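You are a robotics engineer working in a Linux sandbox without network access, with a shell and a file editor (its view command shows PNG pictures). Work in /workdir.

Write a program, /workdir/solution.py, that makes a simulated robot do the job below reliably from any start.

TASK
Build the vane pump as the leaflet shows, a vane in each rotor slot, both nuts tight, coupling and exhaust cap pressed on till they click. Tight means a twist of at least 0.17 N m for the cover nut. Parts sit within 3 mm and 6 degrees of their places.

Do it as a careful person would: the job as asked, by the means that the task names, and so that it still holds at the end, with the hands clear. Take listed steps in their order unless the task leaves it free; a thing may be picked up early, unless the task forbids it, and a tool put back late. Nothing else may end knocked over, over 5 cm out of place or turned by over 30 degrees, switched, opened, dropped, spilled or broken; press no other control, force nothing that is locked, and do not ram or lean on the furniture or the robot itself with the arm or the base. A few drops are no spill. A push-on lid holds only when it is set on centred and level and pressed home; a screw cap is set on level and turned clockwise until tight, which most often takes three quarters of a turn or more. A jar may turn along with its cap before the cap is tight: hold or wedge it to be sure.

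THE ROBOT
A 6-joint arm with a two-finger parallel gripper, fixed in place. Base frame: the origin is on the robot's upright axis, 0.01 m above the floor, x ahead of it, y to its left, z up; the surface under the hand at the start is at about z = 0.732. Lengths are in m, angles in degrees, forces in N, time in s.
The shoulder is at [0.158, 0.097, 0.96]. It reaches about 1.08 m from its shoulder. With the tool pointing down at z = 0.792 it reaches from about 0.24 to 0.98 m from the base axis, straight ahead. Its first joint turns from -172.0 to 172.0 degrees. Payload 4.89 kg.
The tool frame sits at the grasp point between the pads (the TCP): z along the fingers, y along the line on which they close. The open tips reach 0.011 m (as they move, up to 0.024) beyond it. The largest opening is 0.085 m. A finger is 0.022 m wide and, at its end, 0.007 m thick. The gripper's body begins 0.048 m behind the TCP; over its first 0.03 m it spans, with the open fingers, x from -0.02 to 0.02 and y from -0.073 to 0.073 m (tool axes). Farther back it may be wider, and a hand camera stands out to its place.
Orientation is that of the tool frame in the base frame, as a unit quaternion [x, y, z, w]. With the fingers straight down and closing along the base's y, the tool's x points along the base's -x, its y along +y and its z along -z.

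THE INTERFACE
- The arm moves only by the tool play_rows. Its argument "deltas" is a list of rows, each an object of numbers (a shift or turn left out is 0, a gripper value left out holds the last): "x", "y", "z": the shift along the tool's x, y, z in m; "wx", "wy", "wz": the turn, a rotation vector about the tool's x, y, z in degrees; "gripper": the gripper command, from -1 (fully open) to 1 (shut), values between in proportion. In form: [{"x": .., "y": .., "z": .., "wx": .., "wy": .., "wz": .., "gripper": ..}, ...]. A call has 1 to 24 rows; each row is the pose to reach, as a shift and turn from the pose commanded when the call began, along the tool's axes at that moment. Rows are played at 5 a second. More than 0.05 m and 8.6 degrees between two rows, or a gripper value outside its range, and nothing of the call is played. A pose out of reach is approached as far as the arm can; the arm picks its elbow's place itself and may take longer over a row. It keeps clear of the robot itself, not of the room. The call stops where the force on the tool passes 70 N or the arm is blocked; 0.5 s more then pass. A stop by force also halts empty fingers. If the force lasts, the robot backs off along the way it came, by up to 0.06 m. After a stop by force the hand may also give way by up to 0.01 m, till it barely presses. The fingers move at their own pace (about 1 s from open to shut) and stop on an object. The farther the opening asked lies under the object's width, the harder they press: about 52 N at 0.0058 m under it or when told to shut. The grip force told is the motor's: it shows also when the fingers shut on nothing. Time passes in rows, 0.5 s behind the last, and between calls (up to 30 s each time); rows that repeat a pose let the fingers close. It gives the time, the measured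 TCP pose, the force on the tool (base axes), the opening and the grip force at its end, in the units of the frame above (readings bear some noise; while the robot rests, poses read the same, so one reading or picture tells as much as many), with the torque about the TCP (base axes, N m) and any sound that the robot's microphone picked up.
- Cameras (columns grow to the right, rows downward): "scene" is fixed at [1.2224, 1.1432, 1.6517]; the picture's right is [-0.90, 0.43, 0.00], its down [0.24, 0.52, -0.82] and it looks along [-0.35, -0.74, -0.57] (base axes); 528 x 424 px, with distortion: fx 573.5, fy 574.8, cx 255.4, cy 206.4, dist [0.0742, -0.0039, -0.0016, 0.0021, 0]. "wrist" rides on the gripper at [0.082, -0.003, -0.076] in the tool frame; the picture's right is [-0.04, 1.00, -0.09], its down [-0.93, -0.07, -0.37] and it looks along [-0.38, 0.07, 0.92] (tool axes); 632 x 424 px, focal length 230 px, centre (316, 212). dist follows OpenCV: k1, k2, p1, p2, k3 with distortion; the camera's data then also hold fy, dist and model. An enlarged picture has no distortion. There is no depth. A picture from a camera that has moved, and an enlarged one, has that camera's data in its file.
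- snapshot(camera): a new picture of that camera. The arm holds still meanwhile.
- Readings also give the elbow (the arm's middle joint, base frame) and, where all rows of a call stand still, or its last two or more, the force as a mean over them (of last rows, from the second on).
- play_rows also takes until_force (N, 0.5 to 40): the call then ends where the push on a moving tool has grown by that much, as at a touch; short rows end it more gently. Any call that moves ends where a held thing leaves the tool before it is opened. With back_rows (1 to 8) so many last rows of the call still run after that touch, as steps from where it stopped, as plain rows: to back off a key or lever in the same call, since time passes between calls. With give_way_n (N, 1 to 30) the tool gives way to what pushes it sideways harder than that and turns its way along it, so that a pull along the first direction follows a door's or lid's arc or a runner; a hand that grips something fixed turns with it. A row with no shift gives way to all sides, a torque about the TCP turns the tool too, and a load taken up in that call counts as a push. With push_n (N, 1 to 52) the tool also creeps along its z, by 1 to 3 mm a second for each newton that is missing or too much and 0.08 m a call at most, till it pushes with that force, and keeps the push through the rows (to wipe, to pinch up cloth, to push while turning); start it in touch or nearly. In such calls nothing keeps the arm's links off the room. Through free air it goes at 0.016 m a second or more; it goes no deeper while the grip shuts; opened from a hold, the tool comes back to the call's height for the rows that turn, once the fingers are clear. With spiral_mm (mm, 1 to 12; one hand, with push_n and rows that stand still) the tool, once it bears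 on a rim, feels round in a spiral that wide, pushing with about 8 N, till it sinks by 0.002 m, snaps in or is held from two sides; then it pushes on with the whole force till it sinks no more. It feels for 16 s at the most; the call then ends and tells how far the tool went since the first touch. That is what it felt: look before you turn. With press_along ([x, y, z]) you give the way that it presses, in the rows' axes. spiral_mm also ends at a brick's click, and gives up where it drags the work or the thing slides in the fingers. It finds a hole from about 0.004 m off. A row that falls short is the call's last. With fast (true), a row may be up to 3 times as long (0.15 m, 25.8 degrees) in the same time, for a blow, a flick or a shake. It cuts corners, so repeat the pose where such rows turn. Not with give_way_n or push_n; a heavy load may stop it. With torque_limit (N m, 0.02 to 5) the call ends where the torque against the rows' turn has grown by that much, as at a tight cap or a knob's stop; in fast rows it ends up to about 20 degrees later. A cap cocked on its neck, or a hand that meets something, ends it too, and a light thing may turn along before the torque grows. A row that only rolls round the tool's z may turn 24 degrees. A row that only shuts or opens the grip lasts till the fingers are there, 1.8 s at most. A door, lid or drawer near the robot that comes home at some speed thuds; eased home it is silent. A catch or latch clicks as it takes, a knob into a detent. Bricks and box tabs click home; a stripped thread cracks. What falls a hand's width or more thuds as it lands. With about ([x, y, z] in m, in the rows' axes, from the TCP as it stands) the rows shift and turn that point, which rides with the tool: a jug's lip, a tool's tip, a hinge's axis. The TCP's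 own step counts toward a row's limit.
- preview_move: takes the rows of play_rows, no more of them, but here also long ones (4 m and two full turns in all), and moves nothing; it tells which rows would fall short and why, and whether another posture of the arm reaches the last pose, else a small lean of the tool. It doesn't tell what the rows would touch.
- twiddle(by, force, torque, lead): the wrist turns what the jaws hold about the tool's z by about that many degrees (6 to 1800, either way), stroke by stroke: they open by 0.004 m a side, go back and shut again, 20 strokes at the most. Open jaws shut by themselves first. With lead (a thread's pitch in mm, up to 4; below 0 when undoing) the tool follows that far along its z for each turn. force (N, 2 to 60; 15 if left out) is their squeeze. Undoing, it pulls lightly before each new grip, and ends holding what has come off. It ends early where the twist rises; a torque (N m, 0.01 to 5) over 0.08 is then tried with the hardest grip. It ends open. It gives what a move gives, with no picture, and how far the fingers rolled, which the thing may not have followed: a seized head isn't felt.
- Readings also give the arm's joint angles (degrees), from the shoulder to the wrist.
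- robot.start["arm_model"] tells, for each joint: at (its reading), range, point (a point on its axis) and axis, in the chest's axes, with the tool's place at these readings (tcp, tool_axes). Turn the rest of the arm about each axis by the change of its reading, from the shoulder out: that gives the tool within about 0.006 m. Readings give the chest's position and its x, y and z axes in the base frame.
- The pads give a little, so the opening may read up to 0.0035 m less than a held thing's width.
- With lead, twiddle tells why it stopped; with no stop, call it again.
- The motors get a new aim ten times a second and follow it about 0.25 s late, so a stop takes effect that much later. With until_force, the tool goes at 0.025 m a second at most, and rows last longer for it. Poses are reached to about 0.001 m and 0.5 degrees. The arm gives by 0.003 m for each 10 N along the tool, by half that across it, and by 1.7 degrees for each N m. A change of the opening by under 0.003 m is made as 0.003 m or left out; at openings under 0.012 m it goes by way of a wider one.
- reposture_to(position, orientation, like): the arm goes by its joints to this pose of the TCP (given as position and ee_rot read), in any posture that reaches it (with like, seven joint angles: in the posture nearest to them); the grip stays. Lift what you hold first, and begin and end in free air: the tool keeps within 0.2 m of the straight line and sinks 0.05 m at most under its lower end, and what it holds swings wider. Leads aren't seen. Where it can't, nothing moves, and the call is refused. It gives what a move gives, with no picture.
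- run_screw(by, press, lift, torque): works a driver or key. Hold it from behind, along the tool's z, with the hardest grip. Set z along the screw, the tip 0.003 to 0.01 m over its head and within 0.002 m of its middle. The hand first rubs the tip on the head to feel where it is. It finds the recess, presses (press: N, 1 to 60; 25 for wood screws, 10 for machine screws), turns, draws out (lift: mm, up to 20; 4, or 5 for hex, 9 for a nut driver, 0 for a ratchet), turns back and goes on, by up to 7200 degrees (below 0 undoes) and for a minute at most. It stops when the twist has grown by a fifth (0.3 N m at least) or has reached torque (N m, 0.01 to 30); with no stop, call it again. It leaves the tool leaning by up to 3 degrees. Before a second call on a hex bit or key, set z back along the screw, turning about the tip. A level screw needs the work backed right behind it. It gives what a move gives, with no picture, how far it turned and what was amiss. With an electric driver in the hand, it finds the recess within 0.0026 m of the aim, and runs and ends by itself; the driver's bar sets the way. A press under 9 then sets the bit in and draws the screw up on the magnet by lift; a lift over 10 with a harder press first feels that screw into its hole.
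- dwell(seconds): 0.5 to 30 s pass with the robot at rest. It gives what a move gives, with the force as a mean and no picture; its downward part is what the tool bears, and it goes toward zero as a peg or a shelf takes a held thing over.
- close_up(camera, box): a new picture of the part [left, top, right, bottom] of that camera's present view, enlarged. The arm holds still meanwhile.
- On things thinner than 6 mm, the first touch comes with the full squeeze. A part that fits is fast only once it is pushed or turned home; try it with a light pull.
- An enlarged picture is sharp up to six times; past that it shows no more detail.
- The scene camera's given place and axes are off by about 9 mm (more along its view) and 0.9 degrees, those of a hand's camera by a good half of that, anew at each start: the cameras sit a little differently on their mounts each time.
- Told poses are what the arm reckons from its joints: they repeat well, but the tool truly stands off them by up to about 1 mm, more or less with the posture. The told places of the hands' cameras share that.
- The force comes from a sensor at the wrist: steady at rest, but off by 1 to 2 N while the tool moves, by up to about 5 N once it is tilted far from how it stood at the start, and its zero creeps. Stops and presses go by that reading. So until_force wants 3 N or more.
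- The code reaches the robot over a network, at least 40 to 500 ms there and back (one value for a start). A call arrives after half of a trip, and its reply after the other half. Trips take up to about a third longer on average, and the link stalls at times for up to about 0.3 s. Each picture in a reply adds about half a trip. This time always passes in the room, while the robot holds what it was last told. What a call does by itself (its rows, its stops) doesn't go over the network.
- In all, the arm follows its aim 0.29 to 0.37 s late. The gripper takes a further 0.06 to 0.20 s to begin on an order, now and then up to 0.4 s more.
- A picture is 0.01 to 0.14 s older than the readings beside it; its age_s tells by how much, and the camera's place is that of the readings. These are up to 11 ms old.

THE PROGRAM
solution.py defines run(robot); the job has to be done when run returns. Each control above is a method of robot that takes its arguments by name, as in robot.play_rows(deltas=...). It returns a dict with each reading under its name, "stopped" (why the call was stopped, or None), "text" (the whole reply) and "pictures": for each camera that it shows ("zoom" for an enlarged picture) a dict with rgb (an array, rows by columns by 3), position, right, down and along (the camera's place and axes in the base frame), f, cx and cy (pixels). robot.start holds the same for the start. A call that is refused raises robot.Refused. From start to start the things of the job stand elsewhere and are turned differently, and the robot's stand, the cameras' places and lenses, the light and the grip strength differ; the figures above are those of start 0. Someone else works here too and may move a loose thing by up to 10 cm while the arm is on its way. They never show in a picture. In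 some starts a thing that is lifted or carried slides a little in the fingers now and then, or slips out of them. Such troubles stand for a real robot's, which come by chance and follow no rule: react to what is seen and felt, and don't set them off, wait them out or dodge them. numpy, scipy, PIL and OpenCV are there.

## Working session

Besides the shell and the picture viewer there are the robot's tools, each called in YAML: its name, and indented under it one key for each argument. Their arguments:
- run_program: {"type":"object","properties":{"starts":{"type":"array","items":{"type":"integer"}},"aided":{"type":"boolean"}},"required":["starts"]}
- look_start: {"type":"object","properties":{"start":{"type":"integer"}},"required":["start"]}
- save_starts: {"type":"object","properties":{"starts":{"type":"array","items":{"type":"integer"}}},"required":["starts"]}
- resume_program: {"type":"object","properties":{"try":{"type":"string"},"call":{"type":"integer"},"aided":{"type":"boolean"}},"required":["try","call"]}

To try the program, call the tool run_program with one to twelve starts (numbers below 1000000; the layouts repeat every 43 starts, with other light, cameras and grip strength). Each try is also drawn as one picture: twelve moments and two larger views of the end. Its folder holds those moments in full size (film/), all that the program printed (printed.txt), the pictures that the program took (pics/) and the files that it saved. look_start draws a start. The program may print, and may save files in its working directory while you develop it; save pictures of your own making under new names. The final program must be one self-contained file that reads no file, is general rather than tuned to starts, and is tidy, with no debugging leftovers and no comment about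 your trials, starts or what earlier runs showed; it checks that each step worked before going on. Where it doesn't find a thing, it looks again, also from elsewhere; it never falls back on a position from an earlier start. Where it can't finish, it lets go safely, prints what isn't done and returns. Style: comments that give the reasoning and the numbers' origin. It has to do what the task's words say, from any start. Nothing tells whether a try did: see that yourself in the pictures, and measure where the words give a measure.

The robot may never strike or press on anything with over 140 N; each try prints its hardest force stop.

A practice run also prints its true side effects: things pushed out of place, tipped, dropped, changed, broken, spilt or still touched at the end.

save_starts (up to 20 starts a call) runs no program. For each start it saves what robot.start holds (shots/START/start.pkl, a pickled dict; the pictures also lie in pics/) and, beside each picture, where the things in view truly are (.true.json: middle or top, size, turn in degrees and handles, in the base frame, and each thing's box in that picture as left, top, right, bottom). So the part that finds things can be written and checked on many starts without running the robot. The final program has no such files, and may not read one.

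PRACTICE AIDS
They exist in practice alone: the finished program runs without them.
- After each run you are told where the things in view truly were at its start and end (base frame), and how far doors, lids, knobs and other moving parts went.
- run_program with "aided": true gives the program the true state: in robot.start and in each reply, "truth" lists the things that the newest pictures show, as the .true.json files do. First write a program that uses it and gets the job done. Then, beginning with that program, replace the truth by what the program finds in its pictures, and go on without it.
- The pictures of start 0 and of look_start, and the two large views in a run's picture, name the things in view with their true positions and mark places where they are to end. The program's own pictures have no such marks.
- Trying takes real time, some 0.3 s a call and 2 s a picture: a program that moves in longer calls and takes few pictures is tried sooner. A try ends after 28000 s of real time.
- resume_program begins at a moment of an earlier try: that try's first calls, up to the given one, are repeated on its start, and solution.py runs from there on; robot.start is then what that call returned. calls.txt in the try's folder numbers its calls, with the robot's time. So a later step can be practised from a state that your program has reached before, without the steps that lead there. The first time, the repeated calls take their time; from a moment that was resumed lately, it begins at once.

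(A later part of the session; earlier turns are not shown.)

```bash
cd /workdir && ls && wc -l dev/*.py && cat dev/x_e1.py
```

```text
dev
pics
runs
shots
solution.py
start0
tmp
   102 dev/a_base.py
   180 dev/b_shapes.py
   342 dev/c_vision.py
   191 dev/d_arm.py
   349 dev/e_bench.py
    46 dev/explib.py
   502 dev/f_job.py
   118 dev/x_core.py
    34 dev/x_data.py
    69 dev/x_dbg.py
    22 dev/x_e1.py
    15 dev/x_run.py
    20 dev/x_t1.py
    58 dev/x_t2.py
    41 dev/x_util.py
  2089 total

def steps(self):
    bench=self.bench;arm=self.arm
    bench.find_pump();bench.survey();base=bench.base
    rotor=self.set_on("rotor",[Seat(base,0,SHAFT_Y,DECK,[45,135,225,315],SHAFT_TOP-DECK,0,0)])
    slots=[Seat(rotor,*13.8*toward(a)[:2],0.3,(a,a+180),27.2,0,18) for a in (0,90,180,270)];out=[]
    for depth in (3.5,6.5,3.5,6.5):
        GRIPS['vane']=[g._replace(floor=27-depth) if g.floor else g for g in GRIPS['vane']]
        try:
            if not bench.of_kind('vane'): bench.search('vane')
            near,felt=self.bring('vane',slots)
        except Trouble as e: out.append(f'{depth}: {e}');continue
        if not felt: out.append('put down');continue
        seat,thing=felt;slots.remove(seat)
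        bench.look_down(rotor.pose[:3,3]-0.03*toward(bench.front),0.03,0.2)
        v=arm.close_up(around(rotor.middle,0.035));R,_=fit([v],rotor.shape,rotor.pose,(2,2,0,0,0,3),2*MM,bench.blockers(rotor.middle,rotor))
        F=R@level((0,0,0),seat.yaws[0]);q,T=locate(v,thing.shape,[F@pose([0.015,0,0])],10*MM,bench.blockers(thing.middle))
        out.append(f"{depth}: w{self.grasp.width/MM:.0f} out {(inv(F)@T)[0,3]/MM/bench.scale-13.45:.1f} q{q:.1f}")
        bench.fitted.append(thing)
    print(' | '.join(out))
    return []
Job.steps=steps
```

```bash
cd /workdir && cat dev/f_job.py | head -420
```

```text
# --------------------------------------------------------------------- job

ROUND = range(0, 360, 15)
ACROSS_FLANGE = [side + off for side in (90, 270) for off in (0, -12, 12, -24, 24)]     # on its two arcs

# Ways to hold a part, in mm: a frame in the part, the closing directions round that frame's z, the
# width, the contact's half breadth and its span along z, how low the fingertips may come on the
# upright part, and a penalty for a second choice.
Grip = namedtuple("Grip", "frame angles width breadth low high floor penalty")


def by_the_ends(length, radius):
    """The grip for a round part that has rolled into a corner."""
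    return Grip(pose(UP * length / 2, turn(SIDE).T), (90, 270), length, radius / 2, -radius, radius, 0, 1)


GRIPS = {
    "rotor": [Grip(pose(), (0, 90, 180, 270), 38.1, 0, 1, 26, 6, 0), Grip(pose(), ROUND, 38.4, 0, 1, 26, 6, 0.3),
              by_the_ends(27.2, 16)],
    # Out at the arm's limit only a grip on the wall, one finger in the bore, may lean the right way.
    "stator": [Grip(pose(), ACROSS_FLANGE, 55.8, 0, 0, 27, 6, 0)]
              + [Grip(pose([x, 0, 0]), (0, 180), 30, 0, 12, 27, 13, 2) for x in (35.3, -35.3)],
    "cover": [Grip(pose(), ACROSS_FLANGE, 55.8, 0, 0, 7.7, 0, 0),
              Grip(pose([0, 3.3, 0]), ROUND, 24.8, 0, 7.7, 16.5, 8.5, 0.5)],
    "vane": [Grip(pose(), (90, 270), 3.9, 5, 0, 27, 12, 0), Grip(pose(), (0, 180), 11.5, 1.6, 0, 27, 12, 0),
             Grip(pose([0, 0, 13.5], turn((0, 90, 0)).T), (0, 180), 27, 1.6, -5.5, 5.5, 0, 1), by_the_ends(27, 2)],
    "nut": [Grip(pose(), ROUND, 24.2, 0, 8, 19, 6, 0), by_the_ends(19.3, 6)],
    "coupling": [Grip(pose(), ROUND, 25.7, 0, 0, 23, 5, 0), by_the_ends(23.1, 11)],
    "cap": [Grip(pose(), ROUND, 20.7, 0, 0, 20, 4, 0), by_the_ends(20.3, 9)],
    "strainer": [Grip(pose(), ROUND, 22.5, 0, 13, 22, 14.5, 0), by_the_ends(22, 6)],
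}
LEANS = (0, 10, -10, 20, -20, 28, -28, 35, -35, 42, -42, 48, -48, 55, -55, 60, -60)
REVERSIBLE = ("rotor", "stator", "vane")    # the same either way up

# A grasp: the tool's pose, the opening before it, the part's width in it, the part's own
# direction that is to point up when it is let go, and whether it can go straight to its seat.
Grasp = namedtuple("Grasp", "cost pose opening width up direct")

# A part's place in the pump, in mm in the frame of the Thing that it is set on: x, y and the
# height of its foot when home, the turns that fit, and how far above home it meets its guide,
# comes to rest unpressed, and may be let go to slide the rest of the way.
Seat = namedtuple("Seat", "on x y z yaws entry rests slides")

THREAD_LEAD = 1.0       # mm a turn
TWIST = 0.3             # N m aimed at; the pads slip on the knurl at 0.3 to 0.6
LEAST_TWIST = 0.22      # N m: the 0.17 asked for, and the sensor's noise
HARDEST_PUSH = 54       # N: push fits take up to 45, and the arm stops at 70
HOME = 1.5 * MM         # heights are felt to about 0.5 mm
TRIES = 10              # grasps for one part, those that only set it up or bring it nearer included


class Job:
    def __init__(self, robot):
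        self.arm = Arm(robot)
        self.bench = Bench(self.arm)
        self.grasp = None

    def home(self, seat, yaw):
        return seat.on.pose @ level(np.array([seat.x, seat.y, seat.z]) * MM * self.bench.scale, yaw)

    def above(self, T, mm):
        return shifted(T, UP * mm * MM * self.bench.scale)

    # ---- planning

    def holds(self, thing):
        """Every way to put the pads on a part as it lies, cheapest first: (cost, tool pose, width, up).

        up is None if the part may go straight to its seat. Otherwise it is to be put down
        first, with that direction of its own pointing up.
        """
        k, top, ways = self.bench.scale * MM, thing.pose[2, :3], []
        upright, rolls = top[2] > 0.9, abs(top[2]) < 0.9 and thing.kind != "vane"
        for grip in GRIPS[thing.kind]:
            P, tip = thing.pose @ pose(grip.frame[:3, 3] * k, grip.frame[:3, :3]), tip_reach(grip.width * k)
            for angle, lean in itertools.product(grip.angles, LEANS):
                across = P[:3, :3] @ toward(angle)
                if abs(across[2]) > (0.55 if rolls else 0.2):
                    continue
                R = turn(across * lean) @ turn(swing(toward(bearing(across)), across)) @ tool_axes(bearing(across) + 90)
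                posture = Posture(pose(apply(P, UP * grip.low * k) - tip * R[:, 2], R))
                if posture.stretch > LONGEST_STRETCH + 0.02 or abs(posture.roll) > 172:
                    continue
                if upright:     # a far part is brought near and taken anew; a nut has to turn about the tool's z
                    ups = [(3, UP)] if abs(lean) > (0 if thing.kind == "nut" else 20) else [(0, None)]
                elif top[2] < -0.9:     # first on to its side
                    ups = [(3, toward(angle + 90)), (3, toward(angle - 90)), (9, top)]
                else:
                    ups = [(3, UP), (9, top)] + [(3, -UP)] * (thing.kind in REVERSIBLE)
                cost = (grip.penalty + angle_between(R[:, 2], -UP) / 15 + (abs(posture.roll) / 250) ** 2
                        + ramp(posture.stretch, 0.78, 0.82))
                contact = apply(P, [(UP * z + b * toward(angle + 90)) * k for z in np.arange(grip.low + 0.5, grip.high)
                                    for b in (-grip.breadth, 0, grip.breadth)])
                # The lowest corner of the open fingertips, against the TCP.
                corner = tip * R[2, 2] - 11 * MM * abs(R[2, 0]) - (grip.width / 2 + 10) * k * abs(R[2, 1])
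                lowest = thing.foot + max(0.7 * MM, grip.floor * k * upright) - corner
                for z, aside in itertools.product(np.arange(grip.high - 3, grip.low - 2, -2.5), (0, -4, 4, -8, 8)):
                    p = apply(P, UP * z * k) - R @ [aside * MM, 0, tip - 2 * MM]
                    too_low = max(lowest - p[2], 0)
                    p += (UP - across * across[2]) * too_low / (1 - across[2] ** 2)
                    x, _, depth = ((contact - p) @ R).T
                    length = np.sum((np.abs(x) < 10.7 * MM) & (depth < tip)) / 3     # mm of contact on a pad
                    if length >= 2 and not (upright and too_low > 2.5 * k):
                        ways += [(cost + extra + 14 / min(length, 18) + abs(aside) / 30, pose(p, R), grip.width * k, up)
                                 for extra, up in ups]
        return sorted(ways, key=lambda way: way[0])

    def placing(self, hold, width, opening, seats):
        """The seat and turn with the most room for the hand: (room, seat, the part's pose there)."""
        choices = [(seat, self.home(seat, yaw)) for seat in seats for yaw in seat.yaws]
        best = (-1.0, None, None)
        for seat, home in sorted(choices, key=lambda choice: abs(Posture(choice[1] @ inv(hold)).roll)):
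            T = self.above(home @ inv(hold), max(seat.rests, seat.slides, 2))
            if Posture(self.above(T, seat.entry + 25)).possible:
                room = min(self.bench.room(T, width), self.bench.room(T, opening))
                best = max(best, (room, seat, home), key=lambda choice: choice[0])
                if room >= 1:
                    break
        return best

    def plan(self, thing, seats):
        """The best grasp of a part, or None."""
        def room_over_table(up):
            hand = Hand.at(opening)
            heights = apply(inv(hold), hand.points) @ up - (thing.shape.corners @ up).min()
            return min(1.0, ((heights + TABLE_ALLOWANCE) / hand.gaps).min())

        best = None
        for cost, T, width, up in self.holds(thing):
            if best and cost >= best.cost:
                break
            opening, hold = width + (4 if thing.kind == "vane" else 7) * MM, inv(T) @ thing.pose
            there = room_over_table(UP if up is None else up)
            here = self.bench.room(T, opening, thing) if there > 0.8 else 0
            cost += 2 * (1 - here)
            if here < 0.2 or best and cost >= best.cost:
                continue
            if up is None:
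                at_seat = self.placing(hold, width, opening, seats)[0]
                cost, there, up = (cost, at_seat, None) if at_seat >= 0.3 else (cost + 3, there, UP)
            cost += 2 * (1 - there)
            if best is None or cost < best.cost:
                best = Grasp(cost, T, opening, width, UP if up is None else up, up is None)
        return best

    # ---- handling

    @staticmethod
    def standoff(T):
        """Back along the fingers till they are 45 mm higher, above all that lies on the table."""
        return shifted(T, T[:3, 2] * 0.045 / T[2, 2])

    def pick(self, kind, seats):
        arm, bench = self.arm, self.bench
        plans = [(self.plan(thing, seats), thing) for thing in bench.of_kind(kind)]
        grasp, thing = min(plans, key=lambda plan: plan[0].cost if plan[0] else np.inf)
        if grasp:
            bench.measure(thing, self.standoff(grasp.pose), grasp.opening)
            first, grasp = grasp, self.plan(thing, seats)
        if not grasp:
            bench.loose.remove(thing)
            raise Lost(f"the fingers have no room round the {kind}", thing.middle)
        T, self.grasp = grasp.pose, grasp
        if norm(turn_vector(T[:3, :3].T @ first.pose[:3, :3])) > 8 or grasp.opening != first.opening:
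            bench.travel(self.standoff(T), grasp.opening)
        tips = apply(T, Hand.at(grasp.opening).points)[:, 2].min()
        rise = max(solid.top for solid in thing.solids) - tips + 3 * MM
        start = shifted(T, T[:3, 2] * rise / T[2, 2])
        arm.move(shifted(start, UP * 6 * MM))
        arm.settle(start)
        if arm.feel(T, 5) and norm((arm.pose - T)[:3, 3]) > 1.5 * MM:
            arm.move(self.standoff(T), step=0.015)
            bench.loose.remove(thing)
            raise Lost(f"the fingers met something on the way down to the {kind}", thing.middle)
        arm.grip(0)
        if abs(arm.opening - grasp.width) > 2.5 * MM + grasp.width / 20:
            self.release()
            bench.loose.remove(thing)
            raise Lost(f"the fingers did not close on the {kind}", thing.middle)
        bench.loose.remove(thing)
        hold = inv(arm.pose) @ thing.pose
        hold[1, 3] = (inv(T) @ thing.pose)[1, 3]    # closing has centred it between the pads
        arm.held = Thing(kind, thing.shape, hold)
        arm.move(within_reach(shifted(arm.aim, UP * 0.045)), step=0.015)

    def release(self):
        """Opens just enough, and draws the hand back."""
        self.arm.held = None
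        self.arm.grip(self.grasp.opening)
        self.arm.move(self.standoff(self.arm.aim), step=0.015)

    def measure_hold(self):
        """Measures how the part sits in the fingers, where it may have slid."""
        arm, held = self.arm, self.arm.held
        if held.kind == "vane":     # edge-on between the pads it shows too little; touch has to tell
            return
        T, axes = arm.pose @ held.pose, arm.pose[:3, :3]
        view = arm.close_up(around(apply(arm.pose, held.middle), max(held.shape.radius, 0.014) + 8 * MM))
        pads = apply(arm.pose, [0, 0, tip_reach(arm.opening) - 5 * MM])

        def judged(start, spread, reach):
            seen, share = fit([view], held.shape, start, spread, reach, axes=axes)
            # The larger a slide, the more clearly it has to show.
            doubt = (norm(apply(seen, held.shape.middle) - apply(T, held.shape.middle)) / (60 * MM)
                     + angle_between(seen[:3, 2], T[:3, 2]) / 100)
            return share * (0.5 + colour_match(view, held.shape, seen) / 2) - doubt, seen

        fits = [judged(T, (0.5, 0.3, 0.3, 0.3, 0.4, 2), 1.5 * MM)]
        for shift, pitch in itertools.product((0, -3, 3, 6), (0, -8, 8)):
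            start = shifted(turned(T, axes[:, 1] * pitch, pads), axes @ [0.7, 0, 0.7] * shift * MM)
            merit, seen = judged(start, (3, 0.3, 3, 1, 6, 6), 3 * MM)
            fits.append((merit - 0.06, seen))
        held.put(inv(arm.pose) @ max(fits, key=lambda found: found[0])[1])

    def put_down(self):
        """Sets the held part on a free piece of table within easy reach. Returns the place."""
        arm, bench, held = self.arm, self.bench, self.arm.held
        free = np.min([solid.gap(bench.spots) for solid in bench.solids()], 0) - held.shape.radius
        cost = (4 * ramp(free, 0.09, 0) + ramp(norm((bench.spots - SHOULDER)[:, :2], axis=1), 0.72, EASY_REACH[1])
                + 3 * norm(bench.spots - arm.pose[:3, 3], axis=1))
        order = np.argsort(cost)

        def tool_pose(spot, yaw):
            axes = axes_now @ held.pose[:3, :3]
            R = turn(UP * yaw) @ turn(swing(axes @ self.grasp.up, UP)) @ axes
            return held.shape.resting(R, spot, bench.table) @ inv(held.pose)

        axes_now, refused = arm.pose[:3, :3], []
        for spot in bench.spots[order[free[order] > 5 * MM][:60]]:
            if any(norm(spot - other) < 0.05 for other in refused):
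                continue
            for yaw in sorted(range(-165, 181, 15), key=abs):
                T = shifted(tool_pose(spot, yaw), UP * 3 * MM)
                if (Posture(T).stretch < 0.3 or not Posture(shifted(T, UP * 0.1)).possible
                        or bench.room(T, self.grasp.opening) < 1):
                    continue
                bench.travel(shifted(T, UP * 0.04))
                self.measure_hold()
                T = tool_pose(spot, yaw)
                arm.move(shifted(T, UP * 0.035))
                arm.feel(shifted(T, -UP * 4 * MM), 4)
                if arm.pose[2, 3] - T[2, 3] < 3 * MM:
                    self.release()
                    return spot
                refused.append(spot)
                arm.move(shifted(T, UP * 0.045))
                break
        raise Trouble(f"there is no free place to put the {held.kind} down")

    def insert(self, seats):
        """Sets the held part on a seat and lets go. Returns the seat and the part as it should lie there."""
        arm, bench, held, grasp = self.arm, self.bench, self.arm.held, self.grasp
        for _ in range(3):
            room, seat, home = self.placing(held.pose, grasp.width, grasp.opening, seats)
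            if room < 0.15:
                break
            bench.travel(self.above(home @ inv(held.pose), seat.entry + 22))
            self.measure_hold()
            T = home @ inv(held.pose)
            lowest = next((mm for mm in np.arange(-2, seat.entry - 2, 0.5)
                           if min(bench.room(self.above(T, max(mm, 1)), w) for w in (grasp.width, grasp.opening)) > 0.2), None)
            if lowest is None:
                continue
            arm.move(self.above(T, seat.entry + 12))
            # Seat and part are measured from one posture, so that the arm's own error drops out.
            view = arm.close_up(apply(seat.on.pose, seat.on.shape.corners * 1.1))
            seen, share = fit([view], seat.on.shape, seat.on.pose, (0.5, 0.5, 0, 0, 0, 0.2), MM,
                              bench.blockers(seat.on.middle, seat.on) + held.shape.at(arm.pose @ held.pose))
            if share > 0.35:
                T = seen @ inv(seat.on.pose) @ T
            arm.settle(self.above(T, seat.entry + 5))
            if (self.catch_thread(T) if held.kind == "nut" else
                    self.lower(T, lowest, max(lowest, seat.rests) + 1.5)):
                self.release()
                return seat, Thing(held.kind, held.shape, home)
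            arm.move(self.above(T, seat.entry + 22), step=0.01)
        raise Trouble(f"the {held.kind} did not go on")

    def lower(self, T, lowest, enough):
        """Lowers the held part toward its home pose T. Returns whether it got down far enough."""
        arm = self.arm

        def is_down():
            return arm.pose[2, 3] < self.above(T, enough)[2, 3]

        arm.feel(self.above(T, lowest), 6)
        if not is_down():
            arm.play([arm.aim] * 4, push_n=10, spiral_mm=2.5, press_along=(-UP @ T[:3, :3]).tolist())
            if not is_down():
                arm.feel(shifted(arm.pose, UP * (self.above(T, lowest) - arm.pose)[2, 3]), 6)
        return is_down()

    def catch_thread(self, T):
        """Feels the held nut on to its stud and gives it a quarter turn. Returns whether it then bears a light pull.

        It may slip on by as little as 1 mm, so its height alone would not tell.
        """
        arm = self.arm
        if not arm.feel(T, 4):
            return False
        arm.play([arm.aim] * 4, push_n=8, spiral_mm=2.5)
        axis = apply(arm.pose, arm.held.middle)
        arm.play([turned(arm.aim, -UP * angle, axis) for angle in np.arange(7.5, 91, 7.5)], push_n=4)
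        height = arm.pose[2, 3]
        arm.feel(shifted(arm.aim, UP * 6 * MM), 11)
        return arm.pose[2, 3] - height < 2 * MM

    def seen_on(self, kind, T):
        """The part as a Thing, if a picture shows it within 3 mm of a pose; else None."""
        arm, shape = self.arm, self.bench.shapes[kind]
        view = arm.close_up(around(apply(T, shape.middle), max(shape.radius, 0.014) + 8 * MM))
        quality, seen = locate(view, shape, [T], 4 * MM, self.bench.blockers(apply(T, shape.middle)))
        if quality > 0.25 and norm((seen - T)[:3, 3]) < 3 * MM:
            return Thing(kind, shape, pose(T[:3, 3], seen[:3, :3]))     # its guide centres it, but leaves it play to turn
        return None

    def find_seated(self, kind, seats):
        """Looks at the pump from two sides for a part on one of the seats. Returns (seat, Thing) or None."""
        bench = self.bench
        for spin in (0, 90):
            bench.look_down(self.home(seats[0], 0)[:3, 3] - 0.03 * toward(bench.front + spin), 0.03, 0.2, bench.front + spin)
            for seat in seats:
                thing = self.seen_on(kind, self.above(self.home(seat, seat.yaws[0]), seat.rests))
                if thing:
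                    return seat, thing
        return None

    def bring(self, kind, seats):
        """One grasp of a part. Returns where it was let go, and (seat, Thing) if it was felt to go on."""
        try:
            self.pick(kind, seats)
            if self.grasp.direct:
                seat, thing = self.insert(seats)
                return thing.middle, (seat, thing)
        except Trouble as trouble:
            if not self.arm.held:
                raise
            print(f"{trouble}; taking it anew")
        return self.put_down(), None

    def set_on(self, kind, seats, fasten=None):
        """Brings a part of a kind to one of the seats and fastens it. Strikes the seat off and returns the part."""
        bench, near = self.bench, None
        for _ in range(TRIES):
            if near is not None or not bench.of_kind(kind):
                bench.search(kind, near)
            if not bench.of_kind(kind):
                raise Trouble(f"no {kind} was found")
            try:
                near, felt = self.bring(kind, seats)
            except Lost as lost:
                print(f"{lost}; looking again")
                near, felt = lost.place, None
            if min(norm((self.home(seat, 0)[:3, 3] - near)[:2]) for seat in seats) > 0.02:
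                continue
            captive = felt and felt[0].entry - felt[0].slides > 20      # so far down its guide, it can't have come off
            seated = self.find_seated(kind, seats) or captive and felt
            if seated:
                seat, thing = seated
                bench.fitted.append(thing)
                if fasten is None or fasten(seat, thing):
                    seats.remove(seat)
                    return thing
                print(f"the {kind} came off again; looking for it")
                bench.fitted.remove(thing)
        raise Trouble(f"the {kind} could not be fitted")

    def straight_over(self, thing, height, openings, roll):
        """The tool on a fitted part's axis with its tips at a height, turned to where it has most room."""
        poses = [pose(np.r_[thing.pose[:2, 3], height + tip_reach(openings[0])], tool_axes(heading)) for heading in ROUND]
        return max(poses, key=lambda T: self.bench.room(T, openings[1], thing, margin=6 * MM) - abs(Posture(T).roll - roll) / 400)

    def touch_top(self, seat, thing):
        """Sets the shut fingertips on a seated part. Returns the pose that they have when it is home."""
        T = self.straight_over(thing, self.home(seat, 0)[2, 3] + thing.shape.height, (0, 0), 0)
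        self.bench.travel(self.above(T, seat.rests + 20), 0)
        self.arm.feel(self.above(T, -3), 4)
        return T

    def run_down(self, nut):
        """Turns a nut till the twist rises. Returns the twist that it then holds in the hardest grip."""
        arm, k = self.arm, self.bench.scale * MM
        width = GRIPS["nut"][0].width * k
        # Tips 8 mm up the nut stay clear of the cover's boss when it is down.
        T = self.straight_over(nut, nut.pose[2, 3] + 8 * k, (width, width + 8 * MM), -50)
        self.bench.travel(shifted(T, UP * 0.03), width + 8 * MM)
        arm.settle(shifted(T, UP * 0.015))
        arm.feel(T, 5)
        for _ in range(4):      # it takes 5 to 7 turns
            if arm.note(arm.robot.twiddle(by=1080, force=15, torque=TWIST, lead=THREAD_LEAD))["stopped"]:
                break
        arm.grip(0)
        slack, twist = arm.twist, 0.0
        for _ in range(15):
            arm.play([turned(arm.aim, -UP * 2.5, arm.aim[:3, 3])] * 2)
            twist = max(twist, arm.twist - slack)
            if twist > TWIST:
                break
        arm.grip(width + 8 * MM)
        arm.move(self.standoff(arm.aim), step=0.015)
        return twist

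    def tighten(self, seat, nut):
        """Runs a nut down its stud, and checks its twist and its height. Returns False if it isn't there."""
        for _ in range(3):
            twist = self.run_down(nut)
            T = self.touch_top(seat, nut)
            proud = self.arm.pose[2, 3] - T[2, 3]
            self.arm.move(self.above(T, 50), step=0.015)
            nut.put(shifted(self.home(seat, 0), UP * max(proud, 0)))
            if proud < -HOME:
                return False
            if twist > LEAST_TWIST and proud < HOME:
                print(f"A nut is tight, at {twist:.2f} N m.")
                return True
        raise Trouble(f"a nut holds {twist:.2f} N m and stands {proud / MM:.1f} mm over the cover")

    def press(self, seat, thing):
        """Presses a push fit home with the shut fingertips, since in the grip it would slide before it clicks.
```

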